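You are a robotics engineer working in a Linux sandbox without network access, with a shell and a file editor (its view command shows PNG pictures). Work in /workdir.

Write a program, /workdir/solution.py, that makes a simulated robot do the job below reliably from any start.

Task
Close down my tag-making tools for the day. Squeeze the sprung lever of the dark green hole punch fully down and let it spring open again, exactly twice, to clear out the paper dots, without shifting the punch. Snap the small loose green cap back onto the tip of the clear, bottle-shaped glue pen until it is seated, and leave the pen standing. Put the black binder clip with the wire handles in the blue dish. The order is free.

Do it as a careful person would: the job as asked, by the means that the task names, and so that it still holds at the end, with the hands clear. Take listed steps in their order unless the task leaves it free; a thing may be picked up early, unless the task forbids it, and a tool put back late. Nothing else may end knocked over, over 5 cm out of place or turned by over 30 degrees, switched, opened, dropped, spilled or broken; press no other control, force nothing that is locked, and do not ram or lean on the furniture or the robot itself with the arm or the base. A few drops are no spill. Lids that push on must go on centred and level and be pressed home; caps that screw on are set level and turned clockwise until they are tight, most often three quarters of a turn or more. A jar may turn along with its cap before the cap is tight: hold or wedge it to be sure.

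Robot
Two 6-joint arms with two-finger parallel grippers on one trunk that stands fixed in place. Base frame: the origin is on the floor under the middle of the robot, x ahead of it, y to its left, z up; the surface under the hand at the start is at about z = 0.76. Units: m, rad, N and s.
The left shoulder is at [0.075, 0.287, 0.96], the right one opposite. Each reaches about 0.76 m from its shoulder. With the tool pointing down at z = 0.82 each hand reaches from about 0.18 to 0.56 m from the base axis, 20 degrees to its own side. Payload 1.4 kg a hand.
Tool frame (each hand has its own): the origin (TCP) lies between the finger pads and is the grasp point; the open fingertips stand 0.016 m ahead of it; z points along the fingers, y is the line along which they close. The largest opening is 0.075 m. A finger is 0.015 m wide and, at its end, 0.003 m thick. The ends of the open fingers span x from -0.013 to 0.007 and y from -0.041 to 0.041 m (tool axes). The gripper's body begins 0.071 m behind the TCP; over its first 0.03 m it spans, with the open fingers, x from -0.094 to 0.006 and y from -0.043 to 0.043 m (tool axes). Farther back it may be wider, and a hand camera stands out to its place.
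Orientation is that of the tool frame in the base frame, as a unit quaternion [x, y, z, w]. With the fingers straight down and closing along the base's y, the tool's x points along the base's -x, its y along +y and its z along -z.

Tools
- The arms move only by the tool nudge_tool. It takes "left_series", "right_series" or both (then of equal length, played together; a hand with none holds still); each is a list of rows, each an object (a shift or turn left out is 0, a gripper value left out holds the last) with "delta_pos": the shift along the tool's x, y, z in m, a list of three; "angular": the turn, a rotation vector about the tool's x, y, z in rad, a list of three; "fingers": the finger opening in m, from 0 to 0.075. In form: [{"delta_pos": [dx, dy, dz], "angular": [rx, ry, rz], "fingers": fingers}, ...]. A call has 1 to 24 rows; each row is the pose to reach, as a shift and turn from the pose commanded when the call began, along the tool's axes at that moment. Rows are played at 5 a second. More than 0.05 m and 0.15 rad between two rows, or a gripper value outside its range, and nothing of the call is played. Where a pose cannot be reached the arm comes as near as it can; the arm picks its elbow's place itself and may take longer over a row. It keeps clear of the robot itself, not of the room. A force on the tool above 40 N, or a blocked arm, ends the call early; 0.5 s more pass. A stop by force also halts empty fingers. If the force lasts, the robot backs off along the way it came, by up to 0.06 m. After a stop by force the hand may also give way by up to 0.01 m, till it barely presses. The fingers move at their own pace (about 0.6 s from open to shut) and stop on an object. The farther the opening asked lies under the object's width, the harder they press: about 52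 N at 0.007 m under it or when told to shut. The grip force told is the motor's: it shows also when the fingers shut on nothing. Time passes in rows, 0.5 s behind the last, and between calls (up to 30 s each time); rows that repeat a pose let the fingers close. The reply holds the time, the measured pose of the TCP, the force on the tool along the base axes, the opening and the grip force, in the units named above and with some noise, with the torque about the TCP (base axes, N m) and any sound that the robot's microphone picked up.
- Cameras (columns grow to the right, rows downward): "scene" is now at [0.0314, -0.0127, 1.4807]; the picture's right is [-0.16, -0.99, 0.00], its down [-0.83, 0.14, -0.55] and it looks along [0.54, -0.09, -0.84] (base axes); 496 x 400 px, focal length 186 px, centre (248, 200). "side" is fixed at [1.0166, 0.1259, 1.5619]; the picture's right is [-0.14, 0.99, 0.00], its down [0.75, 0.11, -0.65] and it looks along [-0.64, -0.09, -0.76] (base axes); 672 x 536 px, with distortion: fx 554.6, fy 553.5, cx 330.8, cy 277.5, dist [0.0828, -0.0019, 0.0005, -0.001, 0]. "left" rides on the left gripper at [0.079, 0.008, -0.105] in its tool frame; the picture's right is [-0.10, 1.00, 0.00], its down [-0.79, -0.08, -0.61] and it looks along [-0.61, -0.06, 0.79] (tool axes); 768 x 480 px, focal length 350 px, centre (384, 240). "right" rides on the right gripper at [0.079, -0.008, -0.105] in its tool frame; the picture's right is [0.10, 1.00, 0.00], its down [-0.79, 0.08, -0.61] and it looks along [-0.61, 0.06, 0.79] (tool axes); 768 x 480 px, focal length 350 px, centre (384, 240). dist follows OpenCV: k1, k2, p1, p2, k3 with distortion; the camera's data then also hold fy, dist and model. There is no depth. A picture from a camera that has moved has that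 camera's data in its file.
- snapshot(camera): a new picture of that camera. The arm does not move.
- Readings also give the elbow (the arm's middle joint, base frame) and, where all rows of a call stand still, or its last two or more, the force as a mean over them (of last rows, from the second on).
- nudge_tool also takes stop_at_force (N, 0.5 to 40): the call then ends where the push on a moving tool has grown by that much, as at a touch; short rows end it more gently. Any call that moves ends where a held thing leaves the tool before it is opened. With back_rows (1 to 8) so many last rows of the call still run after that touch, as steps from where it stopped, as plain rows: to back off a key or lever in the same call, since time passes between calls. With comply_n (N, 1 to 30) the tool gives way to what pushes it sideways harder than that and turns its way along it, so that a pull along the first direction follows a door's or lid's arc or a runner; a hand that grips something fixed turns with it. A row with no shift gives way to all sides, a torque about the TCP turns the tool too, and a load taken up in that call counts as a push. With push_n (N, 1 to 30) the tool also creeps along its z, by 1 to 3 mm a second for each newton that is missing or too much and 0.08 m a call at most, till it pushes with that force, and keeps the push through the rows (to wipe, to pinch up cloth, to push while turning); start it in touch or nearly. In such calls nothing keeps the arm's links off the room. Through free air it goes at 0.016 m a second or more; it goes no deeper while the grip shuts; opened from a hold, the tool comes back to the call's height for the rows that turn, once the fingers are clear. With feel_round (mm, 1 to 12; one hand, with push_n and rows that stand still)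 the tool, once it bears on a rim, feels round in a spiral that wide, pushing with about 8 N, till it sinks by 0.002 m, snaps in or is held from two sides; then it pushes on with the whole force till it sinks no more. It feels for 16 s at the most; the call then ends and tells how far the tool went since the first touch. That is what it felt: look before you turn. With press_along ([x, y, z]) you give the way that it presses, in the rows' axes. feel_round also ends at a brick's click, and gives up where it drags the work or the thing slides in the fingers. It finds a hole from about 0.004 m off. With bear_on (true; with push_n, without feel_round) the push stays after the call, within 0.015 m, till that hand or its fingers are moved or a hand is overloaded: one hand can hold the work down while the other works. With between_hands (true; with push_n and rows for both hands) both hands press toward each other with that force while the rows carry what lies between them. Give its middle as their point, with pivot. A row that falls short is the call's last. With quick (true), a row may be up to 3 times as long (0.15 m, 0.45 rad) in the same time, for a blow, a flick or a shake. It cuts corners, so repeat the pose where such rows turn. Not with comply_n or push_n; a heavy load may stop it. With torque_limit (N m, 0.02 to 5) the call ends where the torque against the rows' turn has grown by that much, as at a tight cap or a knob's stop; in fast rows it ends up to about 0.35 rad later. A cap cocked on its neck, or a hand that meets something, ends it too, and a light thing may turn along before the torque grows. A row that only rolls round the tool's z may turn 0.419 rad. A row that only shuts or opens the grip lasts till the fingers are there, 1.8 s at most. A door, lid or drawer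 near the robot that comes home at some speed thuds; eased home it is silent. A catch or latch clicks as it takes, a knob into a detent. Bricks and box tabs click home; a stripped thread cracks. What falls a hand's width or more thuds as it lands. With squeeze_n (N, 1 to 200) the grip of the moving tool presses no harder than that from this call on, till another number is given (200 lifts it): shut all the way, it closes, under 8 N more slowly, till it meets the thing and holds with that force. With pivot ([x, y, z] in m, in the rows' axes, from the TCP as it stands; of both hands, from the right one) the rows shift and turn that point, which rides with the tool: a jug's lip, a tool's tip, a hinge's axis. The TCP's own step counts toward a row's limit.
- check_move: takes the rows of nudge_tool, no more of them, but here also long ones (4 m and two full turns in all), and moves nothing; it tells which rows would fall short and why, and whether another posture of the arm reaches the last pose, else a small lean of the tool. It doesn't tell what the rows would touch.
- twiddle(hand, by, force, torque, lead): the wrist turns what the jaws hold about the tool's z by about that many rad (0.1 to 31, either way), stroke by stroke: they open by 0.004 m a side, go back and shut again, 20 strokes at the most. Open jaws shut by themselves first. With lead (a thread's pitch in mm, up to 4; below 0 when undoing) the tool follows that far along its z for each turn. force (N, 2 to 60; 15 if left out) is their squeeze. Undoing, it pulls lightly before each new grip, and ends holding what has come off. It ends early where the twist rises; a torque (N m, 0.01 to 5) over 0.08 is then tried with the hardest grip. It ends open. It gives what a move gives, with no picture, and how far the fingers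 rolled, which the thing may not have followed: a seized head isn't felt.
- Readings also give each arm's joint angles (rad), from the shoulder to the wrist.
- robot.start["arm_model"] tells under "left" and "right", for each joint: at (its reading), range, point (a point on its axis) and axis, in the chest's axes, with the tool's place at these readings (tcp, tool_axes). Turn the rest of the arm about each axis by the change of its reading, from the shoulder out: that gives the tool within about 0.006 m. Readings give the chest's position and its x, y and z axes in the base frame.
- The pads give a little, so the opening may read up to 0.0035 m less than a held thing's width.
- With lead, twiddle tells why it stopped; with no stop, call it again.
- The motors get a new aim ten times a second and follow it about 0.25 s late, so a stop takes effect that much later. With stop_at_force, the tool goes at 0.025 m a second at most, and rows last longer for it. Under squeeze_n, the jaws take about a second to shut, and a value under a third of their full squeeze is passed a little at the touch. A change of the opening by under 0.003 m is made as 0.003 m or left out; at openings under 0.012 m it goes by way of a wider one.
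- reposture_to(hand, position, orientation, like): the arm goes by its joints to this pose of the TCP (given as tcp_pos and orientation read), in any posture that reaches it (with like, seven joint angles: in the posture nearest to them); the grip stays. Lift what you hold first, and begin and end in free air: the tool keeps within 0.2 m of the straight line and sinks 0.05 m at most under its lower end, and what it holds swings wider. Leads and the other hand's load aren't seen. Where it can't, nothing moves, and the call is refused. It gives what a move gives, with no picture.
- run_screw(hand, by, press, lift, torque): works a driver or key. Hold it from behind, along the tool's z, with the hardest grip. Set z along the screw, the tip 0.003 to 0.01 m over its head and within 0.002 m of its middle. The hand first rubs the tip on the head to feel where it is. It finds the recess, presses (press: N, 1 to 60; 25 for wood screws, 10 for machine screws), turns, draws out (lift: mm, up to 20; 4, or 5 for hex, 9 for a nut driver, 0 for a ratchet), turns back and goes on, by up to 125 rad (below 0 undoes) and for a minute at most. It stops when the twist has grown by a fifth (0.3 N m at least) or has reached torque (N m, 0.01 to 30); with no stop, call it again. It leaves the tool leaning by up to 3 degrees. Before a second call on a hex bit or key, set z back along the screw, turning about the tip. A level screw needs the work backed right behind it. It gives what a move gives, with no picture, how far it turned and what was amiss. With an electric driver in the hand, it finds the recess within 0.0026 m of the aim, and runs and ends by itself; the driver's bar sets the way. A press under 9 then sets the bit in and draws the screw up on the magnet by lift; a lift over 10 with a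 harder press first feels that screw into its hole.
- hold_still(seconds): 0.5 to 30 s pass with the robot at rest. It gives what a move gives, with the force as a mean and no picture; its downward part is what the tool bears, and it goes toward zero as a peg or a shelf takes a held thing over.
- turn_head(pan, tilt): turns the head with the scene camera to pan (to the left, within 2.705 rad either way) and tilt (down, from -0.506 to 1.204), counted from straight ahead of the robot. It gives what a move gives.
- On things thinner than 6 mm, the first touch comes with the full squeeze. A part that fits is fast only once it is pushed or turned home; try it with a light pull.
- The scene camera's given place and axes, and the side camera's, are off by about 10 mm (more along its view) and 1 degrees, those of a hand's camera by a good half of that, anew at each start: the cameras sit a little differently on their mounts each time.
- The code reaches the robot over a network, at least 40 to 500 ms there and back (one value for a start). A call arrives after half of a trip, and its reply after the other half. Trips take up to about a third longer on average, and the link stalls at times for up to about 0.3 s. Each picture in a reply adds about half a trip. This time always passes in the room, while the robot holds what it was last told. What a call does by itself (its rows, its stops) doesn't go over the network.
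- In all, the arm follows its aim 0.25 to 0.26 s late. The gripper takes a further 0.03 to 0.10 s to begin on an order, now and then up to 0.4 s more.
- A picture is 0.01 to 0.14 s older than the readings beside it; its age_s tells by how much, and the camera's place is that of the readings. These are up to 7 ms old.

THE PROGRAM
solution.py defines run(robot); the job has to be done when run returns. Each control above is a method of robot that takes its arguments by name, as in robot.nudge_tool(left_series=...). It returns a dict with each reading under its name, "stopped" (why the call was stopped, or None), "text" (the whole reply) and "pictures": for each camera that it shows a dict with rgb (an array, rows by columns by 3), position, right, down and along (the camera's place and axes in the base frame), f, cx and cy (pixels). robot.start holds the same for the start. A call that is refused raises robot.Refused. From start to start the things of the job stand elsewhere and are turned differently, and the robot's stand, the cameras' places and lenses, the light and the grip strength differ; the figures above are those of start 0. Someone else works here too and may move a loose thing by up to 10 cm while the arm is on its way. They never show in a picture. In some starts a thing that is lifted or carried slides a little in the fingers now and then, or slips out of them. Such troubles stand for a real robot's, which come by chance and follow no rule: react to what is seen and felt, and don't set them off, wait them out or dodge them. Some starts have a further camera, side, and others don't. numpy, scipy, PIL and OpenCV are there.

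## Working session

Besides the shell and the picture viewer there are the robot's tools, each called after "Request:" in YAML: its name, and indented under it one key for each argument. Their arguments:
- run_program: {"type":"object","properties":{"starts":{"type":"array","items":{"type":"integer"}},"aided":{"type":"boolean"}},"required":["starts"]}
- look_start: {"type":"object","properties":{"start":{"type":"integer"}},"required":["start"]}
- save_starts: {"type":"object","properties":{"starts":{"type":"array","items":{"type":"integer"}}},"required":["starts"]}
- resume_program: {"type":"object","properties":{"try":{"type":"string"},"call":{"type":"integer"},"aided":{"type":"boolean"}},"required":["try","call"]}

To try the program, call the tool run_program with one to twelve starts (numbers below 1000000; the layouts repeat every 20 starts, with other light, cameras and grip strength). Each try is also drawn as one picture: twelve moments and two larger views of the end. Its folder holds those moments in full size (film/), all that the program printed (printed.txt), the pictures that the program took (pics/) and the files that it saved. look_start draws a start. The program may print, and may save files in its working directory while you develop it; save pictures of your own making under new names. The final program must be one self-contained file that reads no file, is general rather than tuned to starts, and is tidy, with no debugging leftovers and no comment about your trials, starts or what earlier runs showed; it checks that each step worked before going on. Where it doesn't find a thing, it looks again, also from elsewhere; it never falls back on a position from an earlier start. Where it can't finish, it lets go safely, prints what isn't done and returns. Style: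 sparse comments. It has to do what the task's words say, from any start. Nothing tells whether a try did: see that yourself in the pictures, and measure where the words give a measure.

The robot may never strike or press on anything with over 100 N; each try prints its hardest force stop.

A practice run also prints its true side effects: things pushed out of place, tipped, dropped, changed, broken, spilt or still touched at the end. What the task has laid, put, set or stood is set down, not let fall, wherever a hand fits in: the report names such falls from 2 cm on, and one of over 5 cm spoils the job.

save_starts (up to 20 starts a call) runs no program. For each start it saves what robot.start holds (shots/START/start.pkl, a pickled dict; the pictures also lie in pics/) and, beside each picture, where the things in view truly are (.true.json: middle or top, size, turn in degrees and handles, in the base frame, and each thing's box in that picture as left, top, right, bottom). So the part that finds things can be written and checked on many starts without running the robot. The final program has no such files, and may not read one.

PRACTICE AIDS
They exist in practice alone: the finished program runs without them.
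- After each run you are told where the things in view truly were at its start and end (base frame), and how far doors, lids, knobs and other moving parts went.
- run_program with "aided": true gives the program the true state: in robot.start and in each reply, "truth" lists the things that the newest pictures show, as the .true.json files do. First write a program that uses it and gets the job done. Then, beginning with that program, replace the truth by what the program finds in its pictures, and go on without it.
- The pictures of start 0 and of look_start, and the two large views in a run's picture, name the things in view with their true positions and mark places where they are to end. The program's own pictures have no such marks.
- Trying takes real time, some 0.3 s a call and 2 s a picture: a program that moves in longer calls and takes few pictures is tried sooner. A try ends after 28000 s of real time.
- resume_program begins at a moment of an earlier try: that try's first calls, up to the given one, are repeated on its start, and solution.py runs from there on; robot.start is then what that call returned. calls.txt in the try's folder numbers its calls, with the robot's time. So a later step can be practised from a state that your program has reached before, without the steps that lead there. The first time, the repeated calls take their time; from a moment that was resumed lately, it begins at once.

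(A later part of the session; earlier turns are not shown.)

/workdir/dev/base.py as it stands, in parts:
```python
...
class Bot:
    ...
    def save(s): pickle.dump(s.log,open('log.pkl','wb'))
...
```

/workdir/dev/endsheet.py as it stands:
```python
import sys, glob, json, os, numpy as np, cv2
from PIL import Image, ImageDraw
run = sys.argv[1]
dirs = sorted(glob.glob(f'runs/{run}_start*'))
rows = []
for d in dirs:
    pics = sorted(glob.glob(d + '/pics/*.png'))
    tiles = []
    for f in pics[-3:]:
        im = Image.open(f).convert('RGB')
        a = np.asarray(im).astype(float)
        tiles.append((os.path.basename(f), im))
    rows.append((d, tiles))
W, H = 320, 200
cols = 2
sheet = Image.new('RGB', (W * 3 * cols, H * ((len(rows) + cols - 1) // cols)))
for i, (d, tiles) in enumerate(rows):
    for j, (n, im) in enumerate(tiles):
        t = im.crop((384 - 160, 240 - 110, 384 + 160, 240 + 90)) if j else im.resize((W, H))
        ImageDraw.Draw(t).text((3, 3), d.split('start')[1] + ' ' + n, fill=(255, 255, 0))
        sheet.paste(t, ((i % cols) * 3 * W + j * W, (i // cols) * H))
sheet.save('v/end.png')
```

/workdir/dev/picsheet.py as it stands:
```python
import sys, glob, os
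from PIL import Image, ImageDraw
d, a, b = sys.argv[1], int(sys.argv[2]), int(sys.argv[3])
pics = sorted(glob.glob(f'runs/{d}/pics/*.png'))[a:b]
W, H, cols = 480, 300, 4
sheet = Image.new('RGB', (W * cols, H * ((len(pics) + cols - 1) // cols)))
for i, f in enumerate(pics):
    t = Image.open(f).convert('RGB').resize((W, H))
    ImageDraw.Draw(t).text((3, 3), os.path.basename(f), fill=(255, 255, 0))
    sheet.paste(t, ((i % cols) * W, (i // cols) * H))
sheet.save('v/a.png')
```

View /workdir/v/end.png

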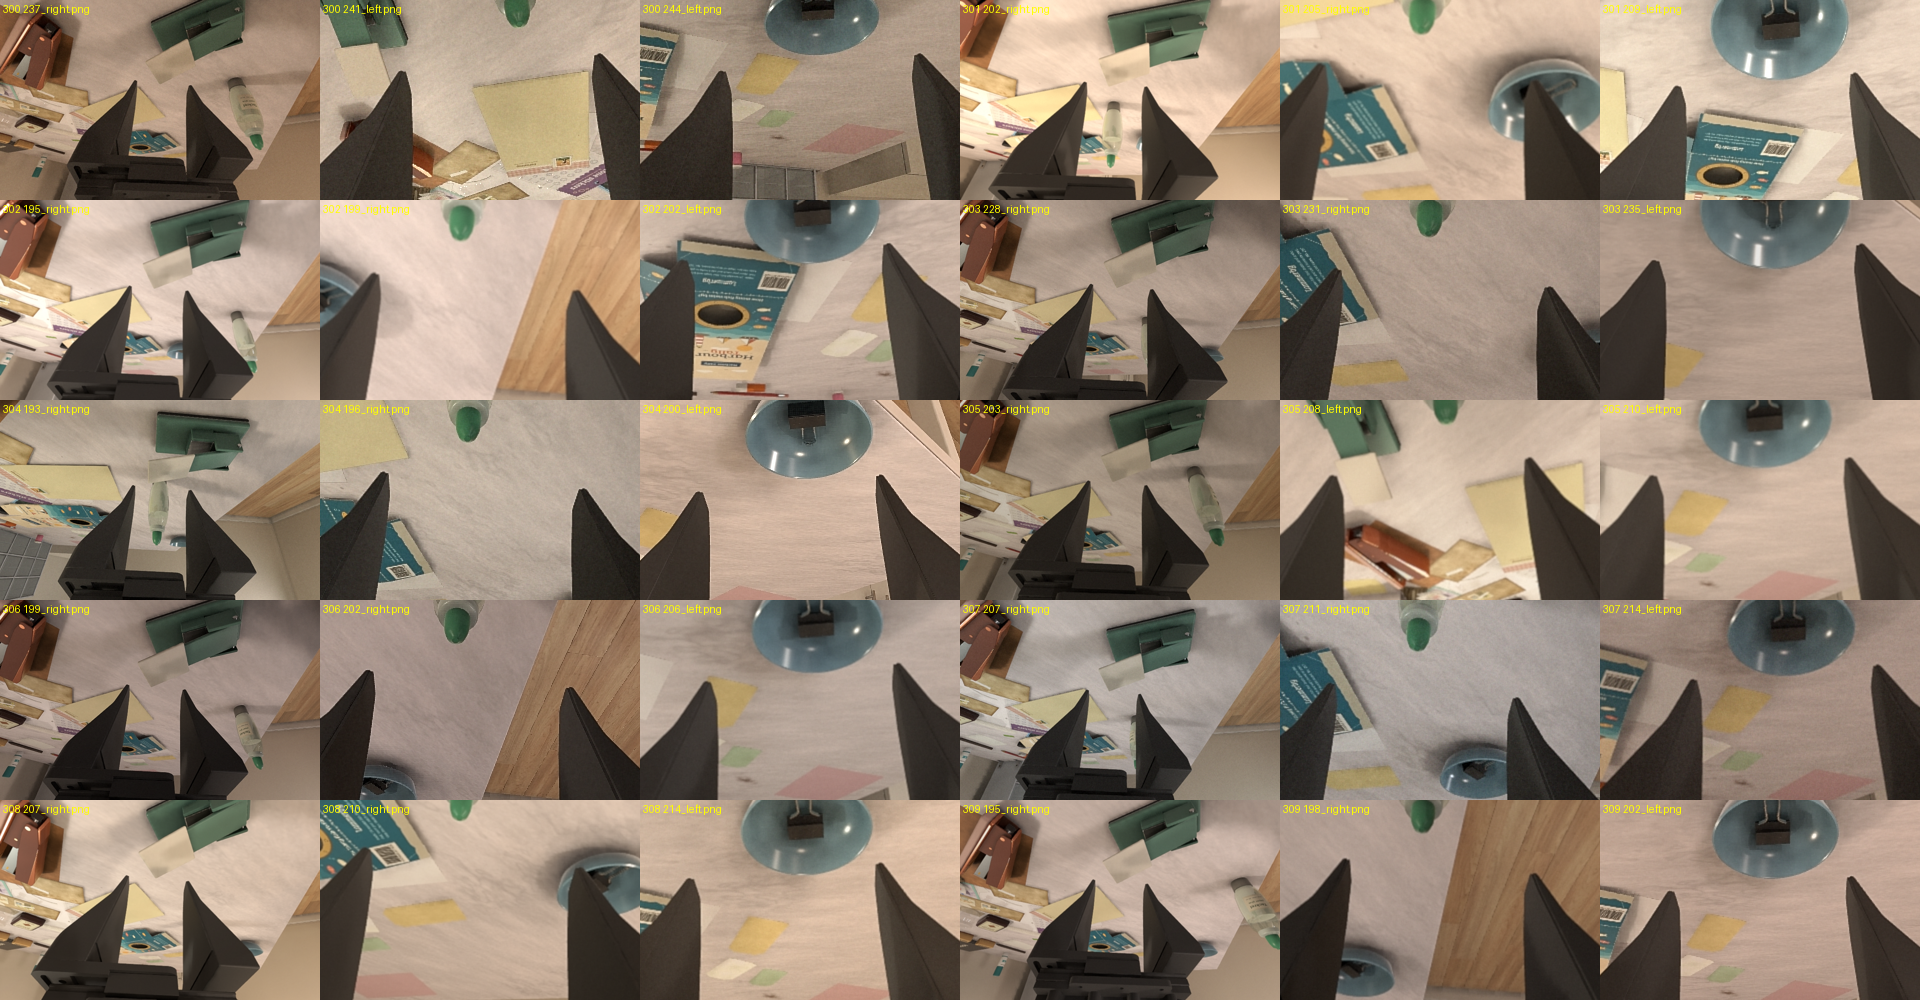

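Request:
run_program:
  starts: [310,311,312,313,314,315,316,317,318,319]

```text
start 310: the program ran to its end; ended at 293 s after 212 calls; force stops 0; side effects: none; picture: runs/046_start310/film.png
truly, at the start (base frame, m): punch lever middle [0.333, -0.191, 0.81], turned to -0.0 degrees (shut 0.0, open 22.0); glue pen middle [0.525, 0.03, 0.817], turned -136.0 degrees; binder clip middle [0.573, 0.057, 0.768], turned 51.0 degrees; blue sorting dish middle [0.595, 0.177, 0.776], turned -57.0 degrees; rose-gold stapler middle [0.437, -0.382, 0.774], turned -32.0 degrees; staple magazine middle [0.444, -0.373, 0.774], turned to -0.0 degrees (shut 0.0, open 4.0); stapler arm middle [0.461, -0.359, 0.774], turned to -0.0 degrees (shut 0.0, open 7.0); art brush middle [0.35, -0.612, 0.765], turned -45.0 degrees; pale yellow card middle [0.456, -0.495, 0.76], turned -141.0 degrees; brown kraft card middle [0.475, -0.388, 0.76], turned -101.0 degrees; cap of the glue pen middle [0.481, -0.014, 0.769], turned -135.0 degrees; cut-out tea card middle [0.488, -0.555, 0.764], turned -149.0 degrees; narrow dust flap of the white box middle [0.553, -0.515, 0.81], turned to -0.0 degrees (shut 155.0, open 0.0); open white scrap box middle [0.512, -0.565, 0.782], turned -139.0 degrees; one-hole punch middle [0.322, -0.18, 0.78], turned -135.0 degrees; piece of inked corrugated board middle [0.55, -0.486, 0.762], turned -135.0 degrees
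truly, at the end (base frame, m): punch lever middle [0.333, -0.191, 0.81], turned to -0.0 degrees (shut 0.0, open 22.0); glue pen middle [0.509, 0.0, 0.817], turned -134.0 degrees; binder clip middle [0.589, 0.178, 0.772], turned 75.0 degrees; blue sorting dish middle [0.595, 0.177, 0.776], turned -57.0 degrees; strip of white gauze middle [0.223, -0.477, 0.761], its own corners [[0.257, -0.412, 0.761], [0.16, -0.521, 0.76], [0.187, -0.544, 0.76], [0.283, -0.434, 0.762]], 96% lying open; rose-gold stapler middle [0.437, -0.382, 0.774], turned -32.0 degrees; art brush middle [0.35, -0.612, 0.765], turned -45.0 degrees; staple magazine middle [0.444, -0.373, 0.774], turned to -0.0 degrees (shut 0.0, open 4.0); pale yellow card middle [0.456, -0.495, 0.76], turned -141.0 degrees; stapler arm middle [0.461, -0.359, 0.774], turned to -0.0 degrees (shut 0.0, open 7.0); brown kraft card middle [0.475, -0.388, 0.76], turned -101.0 degrees; cut-out tea card middle [0.488, -0.555, 0.764], turned -149.0 degrees; open white scrap box middle [0.512, -0.565, 0.782], turned -139.0 degrees; narrow dust flap of the white box middle [0.553, -0.515, 0.81], turned to -0.0 degrees (shut 155.0, open 0.0); piece of inked corrugated board middle [0.55, -0.486, 0.762], turned -135.0 degrees; cut-out ticket card middle [0.525, -0.595, 0.764], turned -123.0 degrees
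truly, parts that move: punch lever turns from 0 (shut) to 22 (open) degrees: -0 at the start, -0 to 22 on the way, -0 at the end; staple magazine turns from 0 (shut) to 4 (open) degrees: -0 at the start, -0 to -0 on the way, -0 at the end; stapler arm turns from 0 (shut) to 7 (open) degrees: -0 at the start, -0 to -0 on the way, -0 at the end; narrow dust flap of the white box turns from 155 (shut) to 0 (open) degrees: -0 at the start, -0 to -0 on the way, -0 at the end; barcode flap of the game carton turns from -5 (shut) to 150 (open) degrees: -0 at the start, -0 to -0 on the way, -0 at the end; blue side tab of the game carton turns from -5 (shut) to 150 (open) degrees: -0 at the start, -0 to -0 on the way, -0 at the end

start 311: the program ran to its end; ended at 323 s after 180 calls; force stops 0; side effects: none; picture: runs/046_start311/film.png
truly, at the start (base frame, m): punch lever middle [0.333, -0.191, 0.81], turned to -0.0 degrees (shut 0.0, open 22.0); glue pen middle [0.484, -0.078, 0.817], turned -177.0 degrees; binder clip middle [0.452, 0.066, 0.768], turned -134.0 degrees; blue sorting dish middle [0.532, 0.134, 0.776], turned 154.0 degrees; one-hole punch middle [0.322, -0.18, 0.78], turned -135.0 degrees; stapler arm middle [0.461, -0.359, 0.774], turned to -0.0 degrees (shut 0.0, open 7.0); staple magazine middle [0.444, -0.373, 0.774], turned to -0.0 degrees (shut 0.0, open 4.0); rose-gold stapler middle [0.437, -0.382, 0.774], turned -32.0 degrees; cap of the glue pen middle [0.481, -0.014, 0.769], turned -135.0 degrees; brown kraft card middle [0.475, -0.388, 0.76], turned -101.0 degrees; cream hang card with a checked header middle [0.582, -0.235, 0.762], turned -130.0 degrees; aged tan card middle [0.547, -0.356, 0.761], turned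 -180.0 degrees; plain white card middle [0.608, -0.244, 0.76], turned -142.0 degrees; strip of tape backing middle [0.555, -0.381, 0.762], its own corners [[0.557, -0.366, 0.763], [0.546, -0.392, 0.762], [0.552, -0.396, 0.762], [0.564, -0.368, 0.763]], 100% lying open; strip of white gauze middle [0.223, -0.477, 0.761], its own corners [[0.257, -0.412, 0.761], [0.16, -0.521, 0.76], [0.187, -0.544, 0.76], [0.283, -0.434, 0.762]], 96% lying open; pale yellow card middle [0.456, -0.495, 0.76], turned -141.0 degrees
truly, at the end (base frame, m): punch lever middle [0.334, -0.191, 0.81], turned to -0.0 degrees (shut 0.0, open 22.0); glue pen middle [0.485, -0.079, 0.817], turned -177.0 degrees; binder clip middle [0.537, 0.131, 0.772], turned -109.0 degrees; blue sorting dish middle [0.532, 0.134, 0.776], turned 154.0 degrees; strip of white gauze middle [0.223, -0.477, 0.761], its own corners [[0.257, -0.412, 0.761], [0.16, -0.521, 0.76], [0.187, -0.544, 0.76], [0.283, -0.434, 0.762]], 96% lying open; art brush middle [0.35, -0.612, 0.765], turned -45.0 degrees; rose-gold stapler middle [0.437, -0.382, 0.774], turned -32.0 degrees; staple magazine middle [0.444, -0.373, 0.774], turned to -0.0 degrees (shut 0.0, open 4.0); pale yellow card middle [0.456, -0.495, 0.76], turned -141.0 degrees; stapler arm middle [0.461, -0.359, 0.774], turned to -0.0 degrees (shut 0.0, open 7.0); brown kraft card middle [0.475, -0.388, 0.76], turned -101.0 degrees; cut-out tea card middle [0.488, -0.555, 0.764], turned -149.0 degrees; open white scrap box middle [0.512, -0.565, 0.782], turned -139.0 degrees; narrow dust flap of the white box middle [0.553, -0.515, 0.81], turned to -0.0 degrees (shut 155.0, open 0.0); one-hole punch middle [0.323, -0.18, 0.78], turned -134.0 degrees; piece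 of inked corrugated board middle [0.55, -0.486, 0.762], turned -135.0 degrees
truly, parts that move: punch lever turns from 0 (shut) to 22 (open) degrees: -0 at the start, -0 to 22 on the way, -0 at the end; stapler arm turns from 0 (shut) to 7 (open) degrees: -0 at the start, -0 to -0 on the way, -0 at the end; staple magazine turns from 0 (shut) to 4 (open) degrees: -0 at the start, -0 to -0 on the way, -0 at the end; narrow dust flap of the white box turns from 155 (shut) to 0 (open) degrees: -0 at the start, -0 to -0 on the way, -0 at the end; barcode flap of the game carton turns from -5 (shut) to 150 (open) degrees: -0 at the start, -0 to -0 on the way, -0 at the end; blue side tab of the game carton turns from -5 (shut) to 150 (open) degrees: -0 at the start, -0 to -0 on the way, -0 at the end

start 312: the program ran to its end; ended at 282 s after 181 calls; force stops 0; side effects: none; picture: runs/046_start312/film.png
truly, at the start (base frame, m): punch lever middle [0.262, -0.191, 0.81], turned to -0.0 degrees (shut 0.0, open 22.0); glue pen middle [0.347, -0.17, 0.817], turned 0.0 degrees; binder clip middle [0.546, 0.045, 0.768], turned -134.0 degrees; blue sorting dish middle [0.537, 0.198, 0.776], turned -37.0 degrees; one-hole punch middle [0.251, -0.18, 0.78], turned -135.0 degrees; cap of the glue pen middle [0.41, -0.014, 0.769], turned -135.0 degrees; stapler arm middle [0.39, -0.359, 0.774], turned to -0.0 degrees (shut 0.0, open 7.0); cream hang card with a checked header middle [0.511, -0.235, 0.762], turned -130.0 degrees; staple magazine middle [0.373, -0.373, 0.774], turned to -0.0 degrees (shut 0.0, open 4.0); rose-gold stapler middle [0.366, -0.382, 0.774], turned -32.0 degrees; plain white card middle [0.538, -0.244, 0.76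], turned -142.0 degrees; brown kraft card middle [0.404, -0.388, 0.76], turned -101.0 degrees; aged tan card middle [0.477, -0.356, 0.761], turned -180.0 degrees; blue side tab of the game carton middle [0.591, -0.14, 0.772], turned to -0.0 degrees (shut -5.0, open 150.0); strip of tape backing middle [0.485, -0.381, 0.762], its own corners [[0.486, -0.366, 0.763], [0.475, -0.392, 0.762], [0.482, -0.396, 0.762], [0.493, -0.368, 0.763]], 100% lying open; windmill postage stamp middle [0.587, -0.266, 0.762], turned -131.0 degrees
truly, at the end (base frame, m): punch lever middle [0.262, -0.191, 0.81], turned to -0.0 degrees (shut 0.0, open 22.0); glue pen middle [0.347, -0.171, 0.817], turned 0.0 degrees; binder clip middle [0.544, 0.2, 0.772], turned -107.0 degrees; blue sorting dish middle [0.537, 0.198, 0.776], turned -37.0 degrees; rose-gold stapler middle [0.366, -0.382, 0.774], turned -32.0 degrees; pale yellow card middle [0.385, -0.495, 0.76], turned -141.0 degrees; art brush middle [0.279, -0.612, 0.765], turned -45.0 degrees; staple magazine middle [0.373, -0.373, 0.774], turned to -0.0 degrees (shut 0.0, open 4.0); stapler arm middle [0.39, -0.359, 0.774], turned to -0.0 degrees (shut 0.0, open 7.0); brown kraft card middle [0.404, -0.388, 0.76], turned -101.0 degrees; cut-out tea card middle [0.417, -0.555, 0.764], turned -149.0 degrees; narrow dust flap of the white box middle [0.482, -0.515, 0.81], turned to -0.0 degrees (shut 155.0, open 0.0); open white scrap box middle [0.442, -0.565, 0.782], turned -139.0 degrees; piece of inked corrugated board middle [0.479, -0.486, 0.762], turned -135.0 degrees; strip of peeled liner middle [0.475, -0.496, 0.764], turned -152.0 degrees; cut-out ticket card middle [0.455, -0.595, 0.764], turned -123.0 degrees
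truly, parts that move: punch lever turns from 0 (shut) to 22 (open) degrees: -0 at the start, -0 to 22 on the way, -0 at the end; stapler arm turns from 0 (shut) to 7 (open) degrees: -0 at the start, -0 to -0 on the way, -0 at the end; staple magazine turns from 0 (shut) to 4 (open) degrees: -0 at the start, -0 to -0 on the way, -0 at the end; blue side tab of the game carton turns from -5 (shut) to 150 (open) degrees: -0 at the start, -0 to -0 on the way, -0 at the end; narrow dust flap of the white box turns from 155 (shut) to 0 (open) degrees: -0 at the start, -0 to -0 on the way, -0 at the end; barcode flap of the game carton turns from -5 (shut) to 150 (open) degrees: -0 at the start, -0 to -0 on the way, -0 at the end

start 313: the program ran to its end; ended at 285 s after 190 calls; force stops 0; side effects: none; picture: runs/046_start313/film.png
truly, at the start (base frame, m): punch lever middle [0.297, -0.226, 0.81], turned to -0.0 degrees (shut 0.0, open 22.0); glue pen middle [0.385, -0.194, 0.817], turned 170.0 degrees; binder clip middle [0.503, 0.149, 0.768], turned -91.0 degrees; blue sorting dish middle [0.643, 0.127, 0.776], turned 49.0 degrees; one-hole punch middle [0.286, -0.216, 0.78], turned -135.0 degrees; cap of the glue pen middle [0.445, -0.049, 0.769], turned -135.0 degrees; stapler arm middle [0.426, -0.394, 0.774], turned to -0.0 degrees (shut 0.0, open 7.0); staple magazine middle [0.408, -0.408, 0.774], turned to -0.0 degrees (shut 0.0, open 4.0); rose-gold stapler middle [0.402, -0.417, 0.774], turned -32.0 degrees; cream hang card with a checked header middle [0.547, -0.27, 0.762], turned -130.0 degrees; brown kraft card middle [0.439, -0.424, 0.76], turned -101.0 degrees; plain white card middle [0.573, -0.279, 0.76], turned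 -142.0 degrees; aged tan card middle [0.512, -0.391, 0.761], turned -180.0 degrees; blue side tab of the game carton middle [0.626, -0.175, 0.772], turned to -0.0 degrees (shut -5.0, open 150.0); strip of tape backing middle [0.52, -0.416, 0.762], its own corners [[0.522, -0.402, 0.763], [0.51, -0.427, 0.762], [0.517, -0.432, 0.762], [0.528, -0.404, 0.763]], 100% lying open; windmill postage stamp middle [0.622, -0.301, 0.762], turned -131.0 degrees
truly, at the end (base frame, m): punch lever middle [0.297, -0.226, 0.81], turned to -0.0 degrees (shut 0.0, open 22.0); glue pen middle [0.386, -0.195, 0.817], turned 172.0 degrees; binder clip middle [0.645, 0.126, 0.772], turned -106.0 degrees; blue sorting dish middle [0.643, 0.127, 0.776], turned 49.0 degrees; strip of white gauze middle [0.187, -0.513, 0.761], its own corners [[0.221, -0.447, 0.761], [0.124, -0.556, 0.76], [0.152, -0.579, 0.76], [0.248, -0.469, 0.762]], 96% lying open; rose-gold stapler middle [0.402, -0.417, 0.774], turned -32.0 degrees; staple magazine middle [0.408, -0.408, 0.774], turned to -0.0 degrees (shut 0.0, open 4.0); pale yellow card middle [0.421, -0.53, 0.76], turned -141.0 degrees; stapler arm middle [0.426, -0.394, 0.774], turned to -0.0 degrees (shut 0.0, open 7.0); art brush middle [0.315, -0.647, 0.765], turned -45.0 degrees; brown kraft card middle [0.439, -0.424, 0.76], turned -101.0 degrees; cut-out tea card middle [0.452, -0.59, 0.764], turned -149.0 degrees; narrow dust flap of the white box middle [0.518, -0.55, 0.81], turned to -0.0 degrees (shut 155.0, open 0.0); open white scrap box middle [0.477, -0.601, 0.782], turned -139.0 degrees; cap of the glue pen middle [0.386, -0.195, 0.87], turned -146.0 degrees; piece of inked corrugated board middle [0.515, -0.522, 0.762], turned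 -135.0 degrees
truly, parts that move: punch lever turns from 0 (shut) to 22 (open) degrees: -0 at the start, -0 to 22 on the way, -0 at the end; stapler arm turns from 0 (shut) to 7 (open) degrees: -0 at the start, -0 to -0 on the way, -0 at the end; staple magazine turns from 0 (shut) to 4 (open) degrees: -0 at the start, -0 to -0 on the way, -0 at the end; blue side tab of the game carton turns from -5 (shut) to 150 (open) degrees: -0 at the start, -0 to -0 on the way, -0 at the end; narrow dust flap of the white box turns from 155 (shut) to 0 (open) degrees: -0 at the start, -0 to -0 on the way, -0 at the end; barcode flap of the game carton turns from -5 (shut) to 150 (open) degrees: -0 at the start, -0 to -0 on the way, -0 at the end

start 314: the program ran to its end; ended at 326 s after 202 calls; force stops 0; side effects: none; picture: runs/046_start314/film.png
truly, at the start (base frame, m): punch lever middle [0.333, -0.12, 0.81], turned to -0.0 degrees (shut 0.0, open 22.0); glue pen middle [0.557, 0.014, 0.817], turned -157.0 degrees; binder clip middle [0.409, 0.108, 0.768], turned -82.0 degrees; blue sorting dish middle [0.566, 0.215, 0.776], turned -118.0 degrees; one-hole punch middle [0.322, -0.11, 0.78], turned -135.0 degrees; cap of the glue pen middle [0.481, 0.057, 0.769], turned -135.0 degrees; staple magazine middle [0.444, -0.302, 0.774], turned to -0.0 degrees (shut 0.0, open 4.0); stapler arm middle [0.461, -0.288, 0.774], turned to -0.0 degrees (shut 0.0, open 7.0); rose-gold stapler middle [0.437, -0.311, 0.774], turned -32.0 degrees; brown kraft card middle [0.475, -0.318, 0.76], turned -101.0 degrees; cream hang card with a checked header middle [0.582, -0.164, 0.762], turned -130.0 degrees; aged tan card middle [0.547, -0.285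, 0.761], turned -180.0 degrees; plain white card middle [0.608, -0.173, 0.76], turned -142.0 degrees
truly, at the end (base frame, m): punch lever middle [0.333, -0.12, 0.81], turned to -0.0 degrees (shut 0.0, open 22.0); glue pen middle [0.559, 0.014, 0.817], turned -156.0 degrees; binder clip middle [0.57, 0.214, 0.772], turned -99.0 degrees; blue sorting dish middle [0.566, 0.215, 0.776], turned -118.0 degrees; art brush middle [0.35, -0.541, 0.765], turned -45.0 degrees; pale yellow card middle [0.456, -0.424, 0.76], turned -141.0 degrees; rose-gold stapler middle [0.437, -0.311, 0.774], turned -32.0 degrees; cut-out tea card middle [0.488, -0.484, 0.764], turned -149.0 degrees; open white scrap box middle [0.513, -0.495, 0.782], turned -139.0 degrees; staple magazine middle [0.444, -0.302, 0.774], turned to -0.0 degrees (shut 0.0, open 4.0); narrow dust flap of the white box middle [0.553, -0.444, 0.81], turned to -0.0 degrees (shut 155.0, open 0.0); cut-out ticket card middle [0.525, -0.524, 0.764], turned -123.0 degrees; stapler arm middle [0.461, -0.288, 0.774], turned to -0.0 degrees (shut 0.0, open 7.0); brown kraft card middle [0.475, -0.318, 0.76], turned -101.0 degrees; strip of peeled liner middle [0.546, -0.426, 0.764], turned -152.0 degrees; piece of inked corrugated board middle [0.55, -0.416, 0.762], turned -135.0 degrees
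truly, parts that move: punch lever turns from 0 (shut) to 22 (open) degrees: -0 at the start, -0 to 22 on the way, -0 at the end; staple magazine turns from 0 (shut) to 4 (open) degrees: -0 at the start, -0 to -0 on the way, -0 at the end; stapler arm turns from 0 (shut) to 7 (open) degrees: -0 at the start, -0 to -0 on the way, -0 at the end; narrow dust flap of the white box turns from 155 (shut) to 0 (open) degrees: -0 at the start, -0 to -0 on the way, -0 at the end; blue side tab of the game carton turns from -5 (shut) to 150 (open) degrees: -0 at the start, -0 to -0 on the way, -0 at the end; barcode flap of the game carton turns from -5 (shut) to 150 (open) degrees: -0 at the start, -0 to -0 on the way, -0 at the end

start 315: the program ran to its end; ended at 280 s after 171 calls; force stops 0; side effects: none; picture: runs/046_start315/film.png
truly, at the start (base frame, m): punch lever middle [0.57, -0.15, 0.81], turned to -0.0 degrees (shut 0.0, open 22.0); glue pen middle [0.42, -0.022, 0.817], turned 6.0 degrees; binder clip middle [0.451, 0.147, 0.768], turned 57.0 degrees; blue sorting dish middle [0.623, 0.196, 0.776], turned -10.0 degrees; cap of the glue pen middle [0.55, 0.08, 0.769], turned -90.0 degrees; one-hole punch middle [0.555, -0.15, 0.78], turned -90.0 degrees
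truly, at the end (base frame, m): punch lever middle [0.572, -0.15, 0.81], turned to -0.0 degrees (shut 0.0, open 22.0); glue pen middle [0.422, -0.019, 0.817], turned 5.0 degrees; binder clip middle [0.616, 0.194, 0.772], turned 79.0 degrees; blue sorting dish middle [0.623, 0.196, 0.776], turned -10.0 degrees
truly, parts that move: punch lever turns from 0 (shut) to 22 (open) degrees: -0 at the start, -0 to 22 on the way, -0 at the end; blue side tab of the game carton turns from -5 (shut) to 150 (open) degrees: -0 at the start, -0 to -0 on the way, -0 at the end; barcode flap of the game carton turns from -5 (shut) to 150 (open) degrees: -0 at the start, -0 to -0 on the way, -0 at the end; stapler arm turns from 0 (shut) to 7 (open) degrees: -0 at the start, -0 to -0 on the way, -0 at the end; staple magazine turns from 0 (shut) to 4 (open) degrees: -0 at the start, -0 to -0 on the way, -0 at the end

start 316: the program ran to its end; ended at 284 s after 198 calls; force stops 0; side effects: none; picture: runs/046_start316/film.png
truly, at the start (base frame, m): punch lever middle [0.297, -0.156, 0.81], turned to -0.0 degrees (shut 0.0, open 22.0); glue pen middle [0.324, -0.02, 0.817], turned 79.0 degrees; binder clip middle [0.575, 0.052, 0.768], turned 49.0 degrees; blue sorting dish middle [0.489, 0.164, 0.776], turned -102.0 degrees; one-hole punch middle [0.286, -0.145, 0.78], turned -135.0 degrees; cap of the glue pen middle [0.445, 0.021, 0.769], turned -135.0 degrees; stapler arm middle [0.426, -0.324, 0.774], turned to -0.0 degrees (shut 0.0, open 7.0); staple magazine middle [0.408, -0.337, 0.774], turned to -0.0 degrees (shut 0.0, open 4.0); rose-gold stapler middle [0.402, -0.347, 0.774], turned -32.0 degrees; cream hang card with a checked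 header middle [0.547, -0.199, 0.762], turned -130.0 degrees; brown kraft card middle [0.439, -0.353, 0.76], turned -101.0 degrees; plain white card middle [0.573, -0.209, 0.76], turned -142.0 degrees; aged tan card middle [0.512, -0.32, 0.761], turned -180.0 degrees; blue side tab of the game carton middle [0.626, -0.104, 0.772], turned to -0.0 degrees (shut -5.0, open 150.0); strip of tape backing middle [0.52, -0.346, 0.762], its own corners [[0.522, -0.331, 0.763], [0.51, -0.357, 0.762], [0.517, -0.361, 0.762], [0.528, -0.333, 0.763]], 100% lying open; windmill postage stamp middle [0.622, -0.23, 0.762], turned -131.0 degrees
truly, at the end (base frame, m): punch lever middle [0.298, -0.155, 0.81], turned to -0.0 degrees (shut 0.0, open 22.0); glue pen middle [0.324, -0.02, 0.817], turned 78.0 degrees; binder clip middle [0.483, 0.166, 0.772], turned 73.0 degrees; blue sorting dish middle [0.489, 0.164, 0.776], turned -102.0 degrees; art brush middle [0.315, -0.576, 0.765], turned -45.0 degrees; pale yellow card middle [0.421, -0.46, 0.76], turned -141.0 degrees; rose-gold stapler middle [0.402, -0.347, 0.774], turned -32.0 degrees; cut-out tea card middle [0.452, -0.519, 0.764], turned -149.0 degrees; staple magazine middle [0.408, -0.337, 0.774], turned to -0.0 degrees (shut 0.0, open 4.0); open white scrap box middle [0.477, -0.53, 0.782], turned -139.0 degrees; stapler arm middle [0.426, -0.324, 0.774], turned to -0.0 degrees (shut 0.0, open 7.0); narrow dust flap of the white box middle [0.518, -0.48, 0.81], turned to -0.0 degrees (shut 155.0, open 0.0); brown kraft card middle [0.439, -0.353, 0.76], turned -101.0 degrees; cut-out ticket card middle [0.49, -0.56, 0.764], turned -123.0 degrees; cap of the craft glue middle [0.574, -0.503, 0.884], turned 177.0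 degrees; strip of peeled liner middle [0.51, -0.461, 0.764], turned -152.0 degrees
truly, parts that move: punch lever turns from 0 (shut) to 22 (open) degrees: -0 at the start, -0 to 22 on the way, -0 at the end; stapler arm turns from 0 (shut) to 7 (open) degrees: -0 at the start, -0 to -0 on the way, -0 at the end; staple magazine turns from 0 (shut) to 4 (open) degrees: -0 at the start, -0 to -0 on the way, -0 at the end; blue side tab of the game carton turns from -5 (shut) to 150 (open) degrees: -0 at the start, -0 to -0 on the way, -0 at the end; narrow dust flap of the white box turns from 155 (shut) to 0 (open) degrees: -0 at the start, -0 to -0 on the way, -0 at the end; barcode flap of the game carton turns from -5 (shut) to 150 (open) degrees: -0 at the start, -0 to -0 on the way, -0 at the end

start 317: the program ran to its end; ended at 273 s after 181 calls; force stops 0; side effects: none; picture: runs/046_start317/film.png
truly, at the start (base frame, m): punch lever middle [0.297, -0.085, 0.81], turned to -0.0 degrees (shut 0.0, open 22.0); glue pen middle [0.365, 0.066, 0.817], turned -98.0 degrees; binder clip middle [0.644, 0.193, 0.768], turned 85.0 degrees; blue sorting dish middle [0.545, 0.284, 0.776], turned -149.0 degrees; one-hole punch middle [0.286, -0.074, 0.78], turned -135.0 degrees; cap of the glue pen middle [0.445, 0.092, 0.769], turned -135.0 degrees; stapler arm middle [0.426, -0.253, 0.774], turned to -0.0 degrees (shut 0.0, open 7.0); staple magazine middle [0.408, -0.267, 0.774], turned to -0.0 degrees (shut 0.0, open 4.0); rose-gold stapler middle [0.402, -0.276, 0.774], turned -32.0 degrees; cream hang card with a checked header middle [0.547, -0.129, 0.762], turned -130.0 degrees; brown kraft card middle [0.439, -0.282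, 0.76], turned -101.0 degrees; plain white card middle [0.573, -0.138, 0.76], turned -142.0 degrees; aged tan card middle [0.512, -0.25, 0.761], turned -180.0 degrees; blue side tab of the game carton middle [0.626, -0.034, 0.772], turned to -0.0 degrees (shut -5.0, open 150.0); strip of tape backing middle [0.52, -0.275, 0.762], its own corners [[0.522, -0.26, 0.763], [0.51, -0.286, 0.762], [0.517, -0.29, 0.762], [0.528, -0.262, 0.763]], 100% lying open; windmill postage stamp middle [0.622, -0.16, 0.762], turned -131.0 degrees
truly, at the end (base frame, m): punch lever middle [0.298, -0.085, 0.81], turned to -0.0 degrees (shut 0.0, open 22.0); glue pen middle [0.365, 0.066, 0.817], turned -98.0 degrees; binder clip middle [0.538, 0.284, 0.772], turned 88.0 degrees; blue sorting dish middle [0.545, 0.284, 0.776], turned -149.0 degrees; art brush middle [0.315, -0.506, 0.765], turned -45.0 degrees; pale yellow card middle [0.421, -0.389, 0.76], turned -141.0 degrees; cut-out tea card middle [0.452, -0.449, 0.764], turned -149.0 degrees; open white scrap box middle [0.477, -0.459, 0.782], turned -139.0 degrees; rose-gold stapler middle [0.402, -0.276, 0.774], turned -32.0 degrees; cut-out ticket card middle [0.49, -0.489, 0.764], turned -123.0 degrees; narrow dust flap of the white box middle [0.518, -0.409, 0.81], turned to -0.0 degrees (shut 155.0, open 0.0); staple magazine middle [0.408, -0.267, 0.774], turned to -0.0 degrees (shut 0.0, open 4.0); cap of the craft glue middle [0.574, -0.433, 0.884], turned 177.0 degrees; strip of peeled liner middle [0.51, -0.39, 0.764], turned -152.0 degrees; brown kraft card middle [0.439, -0.282, 0.76], turned -101.0 degrees; piece of inked corrugated board middle [0.515, -0.38, 0.762], turned -135.0 degrees
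truly, parts that move: punch lever turns from 0 (shut) to 22 (open) degrees: -0 at the start, -0 to 22 on the way, -0 at the end; stapler arm turns from 0 (shut) to 7 (open) degrees: -0 at the start, -0 to -0 on the way, -0 at the end; staple magazine turns from 0 (shut) to 4 (open) degrees: -0 at the start, -0 to -0 on the way, -0 at the end; blue side tab of the game carton turns from -5 (shut) to 150 (open) degrees: -0 at the start, -0 to -0 on the way, -0 at the end; narrow dust flap of the white box turns from 155 (shut) to 0 (open) degrees: -0 at the start, -0 to -0 on the way, -0 at the end; barcode flap of the game carton turns from -5 (shut) to 150 (open) degrees: -0 at the start, -0 to -0 on the way, -0 at the end

start 318: the program ran to its end; ended at 336 s after 202 calls; force stops 0; side effects: none; picture: runs/046_start318/film.png
truly, at the start (base frame, m): punch lever middle [0.297, -0.085, 0.81], turned to -0.0 degrees (shut 0.0, open 22.0); glue pen middle [0.455, 0.021, 0.817], turned -166.0 degrees; binder clip middle [0.39, 0.163, 0.768], turned -33.0 degrees; blue sorting dish middle [0.666, 0.378, 0.776], turned -180.0 degrees; one-hole punch middle [0.286, -0.074, 0.78], turned -135.0 degrees; cap of the glue pen middle [0.445, 0.092, 0.769], turned -135.0 degrees; stapler arm middle [0.426, -0.253, 0.774], turned to -0.0 degrees (shut 0.0, open 7.0); staple magazine middle [0.408, -0.267, 0.774], turned to -0.0 degrees (shut 0.0, open 4.0); rose-gold stapler middle [0.402, -0.276, 0.774], turned -32.0 degrees; brown kraft card middle [0.439, -0.282, 0.76], turned -101.0 degrees; cream hang card with a checked header middle [0.547, -0.129, 0.762], turned -130.0 degrees; aged tan card middle [0.512, -0.25, 0.761], turned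 -180.0 degrees; plain white card middle [0.573, -0.138, 0.76], turned -142.0 degrees; strip of tape backing middle [0.52, -0.275, 0.762], its own corners [[0.522, -0.26, 0.763], [0.51, -0.286, 0.762], [0.517, -0.29, 0.762], [0.528, -0.262, 0.763]], 100% lying open; blue side tab of the game carton middle [0.626, -0.034, 0.772], turned to -0.0 degrees (shut -5.0, open 150.0); pale yellow card middle [0.421, -0.389, 0.76], turned -141.0 degrees
truly, at the end (base frame, m): punch lever middle [0.298, -0.085, 0.81], turned to -0.0 degrees (shut 0.0, open 22.0); glue pen middle [0.456, 0.019, 0.817], turned -166.0 degrees; binder clip middle [0.659, 0.375, 0.772], turned 98.0 degrees; blue sorting dish middle [0.666, 0.378, 0.776], turned -180.0 degrees; art brush middle [0.315, -0.506, 0.765], turned -45.0 degrees; pale yellow card middle [0.421, -0.389, 0.76], turned -141.0 degrees; cut-out tea card middle [0.452, -0.449, 0.764], turned -149.0 degrees; open white scrap box middle [0.477, -0.459, 0.782], turned -139.0 degrees; cut-out ticket card middle [0.49, -0.489, 0.764], turned -123.0 degrees; rose-gold stapler middle [0.402, -0.276, 0.774], turned -32.0 degrees; narrow dust flap of the white box middle [0.518, -0.409, 0.81], turned to -0.0 degrees (shut 155.0, open 0.0); cap of the craft glue middle [0.574, -0.433, 0.884], turned 177.0 degrees; staple magazine middle [0.408, -0.267, 0.774], turned to -0.0 degrees (shut 0.0, open 4.0); strip of peeled liner middle [0.51, -0.39, 0.764], turned -152.0 degrees; piece of inked corrugated board middle [0.515, -0.38, 0.762], turned -135.0 degrees; brown kraft card middle [0.439, -0.282, 0.76], turned -101.0 degrees
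truly, parts that move: punch lever turns from 0 (shut) to 22 (open) degrees: -0 at the start, -0 to 22 on the way, -0 at the end; stapler arm turns from 0 (shut) to 7 (open) degrees: -0 at the start, -0 to -0 on the way, -0 at the end; staple magazine turns from 0 (shut) to 4 (open) degrees: -0 at the start, -0 to -0 on the way, -0 at the end; blue side tab of the game carton turns from -5 (shut) to 150 (open) degrees: -0 at the start, -0 to -0 on the way, -0 at the end; narrow dust flap of the white box turns from 155 (shut) to 0 (open) degrees: -0 at the start, -0 to -0 on the way, -0 at the end; barcode flap of the game carton turns from -5 (shut) to 150 (open) degrees: -0 at the start, -0 to -0 on the way, -0 at the end

start 319: the program ran to its end; ended at 267 s after 193 calls; force stops 0; side effects: none; picture: runs/046_start319/film.png
truly, at the start (base frame, m): punch lever middle [0.333, -0.191, 0.81], turned to -0.0 degrees (shut 0.0, open 22.0); glue pen middle [0.462, -0.144, 0.817], turned 3.0 degrees; binder clip middle [0.526, 0.082, 0.768], turned 74.0 degrees; blue sorting dish middle [0.614, 0.158, 0.776], turned 48.0 degrees; one-hole punch middle [0.322, -0.18, 0.78], turned -135.0 degrees; cap of the glue pen middle [0.481, -0.014, 0.769], turned -135.0 degrees; stapler arm middle [0.461, -0.359, 0.774], turned to -0.0 degrees (shut 0.0, open 7.0); staple magazine middle [0.444, -0.373, 0.774], turned to -0.0 degrees (shut 0.0, open 4.0); rose-gold stapler middle [0.437, -0.382, 0.774], turned -32.0 degrees; brown kraft card middle [0.475, -0.388, 0.76], turned -101.0 degrees; cream hang card with a checked header middle [0.582, -0.235, 0.762], turned -130.0 degrees; aged tan card middle [0.547, -0.356, 0.761], turned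 -180.0 degrees; plain white card middle [0.608, -0.244, 0.76], turned -142.0 degrees; strip of tape backing middle [0.555, -0.381, 0.762], its own corners [[0.557, -0.366, 0.763], [0.546, -0.392, 0.762], [0.552, -0.396, 0.762], [0.564, -0.368, 0.763]], 100% lying open; blue side tab of the game carton middle [0.661, -0.14, 0.772], turned to -0.0 degrees (shut -5.0, open 150.0); pale yellow card middle [0.456, -0.495, 0.76], turned -141.0 degrees
truly, at the end (base frame, m): punch lever middle [0.333, -0.191, 0.81], turned to -0.0 degrees (shut 0.0, open 22.0); glue pen middle [0.462, -0.145, 0.817], turned 4.0 degrees; binder clip middle [0.606, 0.158, 0.772], turned 74.0 degrees; blue sorting dish middle [0.614, 0.158, 0.776], turned 48.0 degrees; strip of white gauze middle [0.223, -0.477, 0.761], its own corners [[0.257, -0.412, 0.761], [0.16, -0.521, 0.76], [0.187, -0.544, 0.76], [0.283, -0.434, 0.762]], 96% lying open; art brush middle [0.35, -0.612, 0.765], turned -45.0 degrees; rose-gold stapler middle [0.437, -0.382, 0.774], turned -32.0 degrees; staple magazine middle [0.444, -0.373, 0.774], turned to -0.0 degrees (shut 0.0, open 4.0); pale yellow card middle [0.456, -0.495, 0.76], turned -141.0 degrees; stapler arm middle [0.461, -0.359, 0.774], turned to -0.0 degrees (shut 0.0, open 7.0); brown kraft card middle [0.475, -0.388, 0.76], turned -101.0 degrees; cut-out tea card middle [0.488, -0.555, 0.764], turned -149.0 degrees; open white scrap box middle [0.512, -0.565, 0.782], turned -139.0 degrees; narrow dust flap of the white box middle [0.553, -0.515, 0.81], turned to -0.0 degrees (shut 155.0, open 0.0); piece of inked corrugated board middle [0.55, -0.486, 0.762], turned -135.0 degrees; strip of peeled liner middle [0.545, -0.497, 0.764], turned -152.0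 degrees
truly, parts that move: punch lever turns from 0 (shut) to 22 (open) degrees: -0 at the start, -0 to 22 on the way, -0 at the end; stapler arm turns from 0 (shut) to 7 (open) degrees: -0 at the start, -0 to -0 on the way, -0 at the end; staple magazine turns from 0 (shut) to 4 (open) degrees: -0 at the start, -0 to -0 on the way, -0 at the end; blue side tab of the game carton turns from -5 (shut) to 150 (open) degrees: -0 at the start, -0 to -0 on the way, -0 at the end; narrow dust flap of the white box turns from 155 (shut) to 0 (open) degrees: -0 at the start, -0 to -0 on the way, -0 at the end; barcode flap of the game carton turns from -5 (shut) to 150 (open) degrees: -0 at the start, -0 to -0 on the way, -0 at the end
```

```bash
cd /workdir && cat runs/046_*/printed.txt | wc -c; cat > dev/t63.py <<'E'
import sys, glob, json, os, re
import numpy as np
for d in sorted(glob.glob('runs/045_*')+glob.glob('runs/046_*')):
    calls=[l.split() for l in open(d+'/calls.txt') if l[0].isdigit()]
    names=[c[3] for c in calls]
    # runs of nudges between snapshots
    seq=''; n=0
    for x in names:
        if x=='snapshot': seq+=f'{n} '; n=0
        elif x=='nudge_tool': n+=1
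        elif x=='hold_still': seq+='H'
    print(d[-3:], names.count('snapshot'), ' '.join(seq.split()[16:]), '|', n)
E
python3 dev/t63.py; sed -i 's/384 - 160, 240 - 110, 384 + 160, 240 + 90/384 - 160, 240 - 190, 384 + 160, 240 + 10/' dev/endsheet.py; python3 dev/endsheet.py 046
```

```text
0
300 43 2 3 1 1 8 7 24 1 3 1 9 1 1 1 1 3 1 8 4 5 2 3 1 22 22 3 1 | 1
301 36 2 3 1 1 4 6 2 26 4 1 6 2 4 2 2 1 22 21 2 2 | 1
302 36 2 3 1 1 7 5 21 2 3 1 5 2 5 2 2 1 22 20 2 2 | 1
303 43 2 3 1 1 8 6 2 27 2 3 1 3 1 1 2 3 1 5 1 4 2 2 1 20 23 2 2 | 1
304 36 2 3 1 1 4 5 22 2 4 1 7 1 5 2 2 1 19 20 2 2 | 1
305 37 2 3 1 1 4 5 3 30 1 3 1 5 2 5 2 2 1 21 20 3 1 | 1
306 36 2 3 1 1 2 6 25 2 3 1 6 2 5 2 2 1 20 25 2 2 | 1
307 38 2 3 1 1 2 5 3 1 26 2 3 1 6 3 4 2 2 1 21 23 2 2 | 1
308 37 2 3 1 1 3 9 2 3 25 2 3 1 7 2 5 3 1 21 20 2 2 | 1
309 35 2 3 1 1 2 5 26 4 1 9 3 4 2 2 1 21 20 2 2 | 1
310 42 2 3 1 1 3 7 4 1 33 2 3 2 1 1 1 3 1 8 2 4 3 1 23 21 2 2 | 2
311 37 2 3 1 1 3 9 1 22 2 3 1 6 2 4 2 2 1 25 20 2 2 | 1
312 36 2 3 1 1 5 5 1 26 3 1 6 2 4 2 2 1 22 25 4 1 | 1
313 40 2 3 1 1 2 8 21 4 1 2 1 1 3 1 6 2 5 2 2 1 21 24 2 2 | 1
314 42 2 3 1 1 4 8 2 23 1 3 1 2 1 1 1 3 1 7 2 5 3 1 23 24 3 1 | 1
315 36 2 3 1 1 6 6 24 2 3 1 6 2 4 2 2 1 17 21 3 2 | 1
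316 41 2 3 1 1 3 8 8 26 3 1 2 1 1 3 1 9 2 4 2 2 1 21 22 3 1 | 1
317 37 2 3 1 1 2 6 2 4 28 4 1 6 2 4 2 2 1 20 21 2 2 | 1
318 43 2 3 1 1 7 5 2 23 1 3 1 3 1 1 2 3 1 9 3 4 2 2 1 20 21 3 1 | 1
319 44 2 3 1 1 2 6 2 2 23 2 3 1 2 1 1 1 3 1 6 2 5 2 2 1 20 20 2 2 | 1
```

View /workdir/v/end.png

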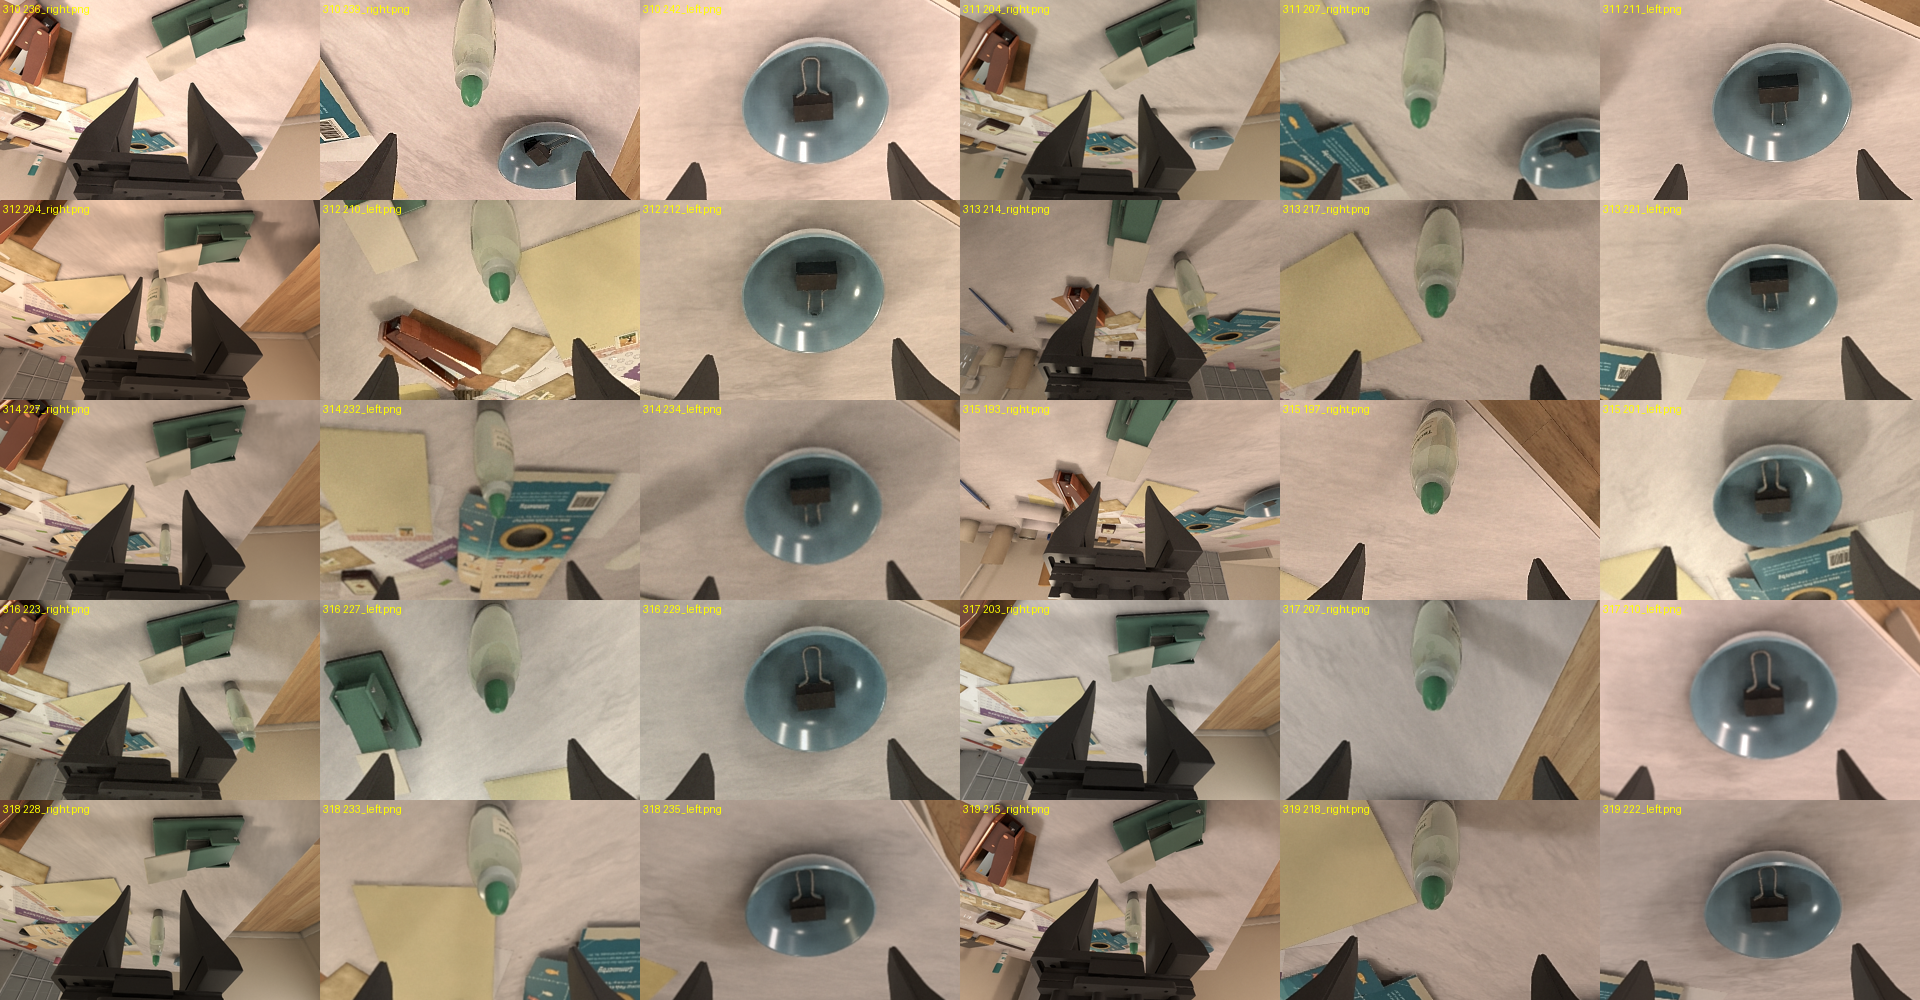

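```bash
cd /workdir && n=$(ls runs/045_start300/pics/*.png | wc -l); echo $n; python3 dev/picsheet.py 045_start300 $((n-20)) $((n-4)); cp v/a.png v/b.png; python3 - <<'E'
import glob
from PIL import Image, ImageDraw
rows=[]
for d,a in (('045_start303',8),('046_start310',9),('046_start313',7),('046_start314',8),('046_start316',8),('046_start318',8),('046_start319',9)):
    pics=sorted(glob.glob(f'runs/{d}/pics/*.png'))
    pics=[p for p in pics if not p.split('/')[-1].startswith('000')][16:]
    rows.append((d,pics[a+1:a+9]))
W,H=240,150
s=Image.new('RGB',(W*8,H*len(rows)))
for i,(d,p) in enumerate(rows):
    for j,f in enumerate(p):
        t=Image.open(f).convert('RGB').resize((W,H)); ImageDraw.Draw(t).text((2,2),d[-3:]+' '+f.split('/')[-1],fill=(255,255,0)); s.paste(t,(j*W,i*H))
s.save('v/a.png')
E
```

```text
47
```

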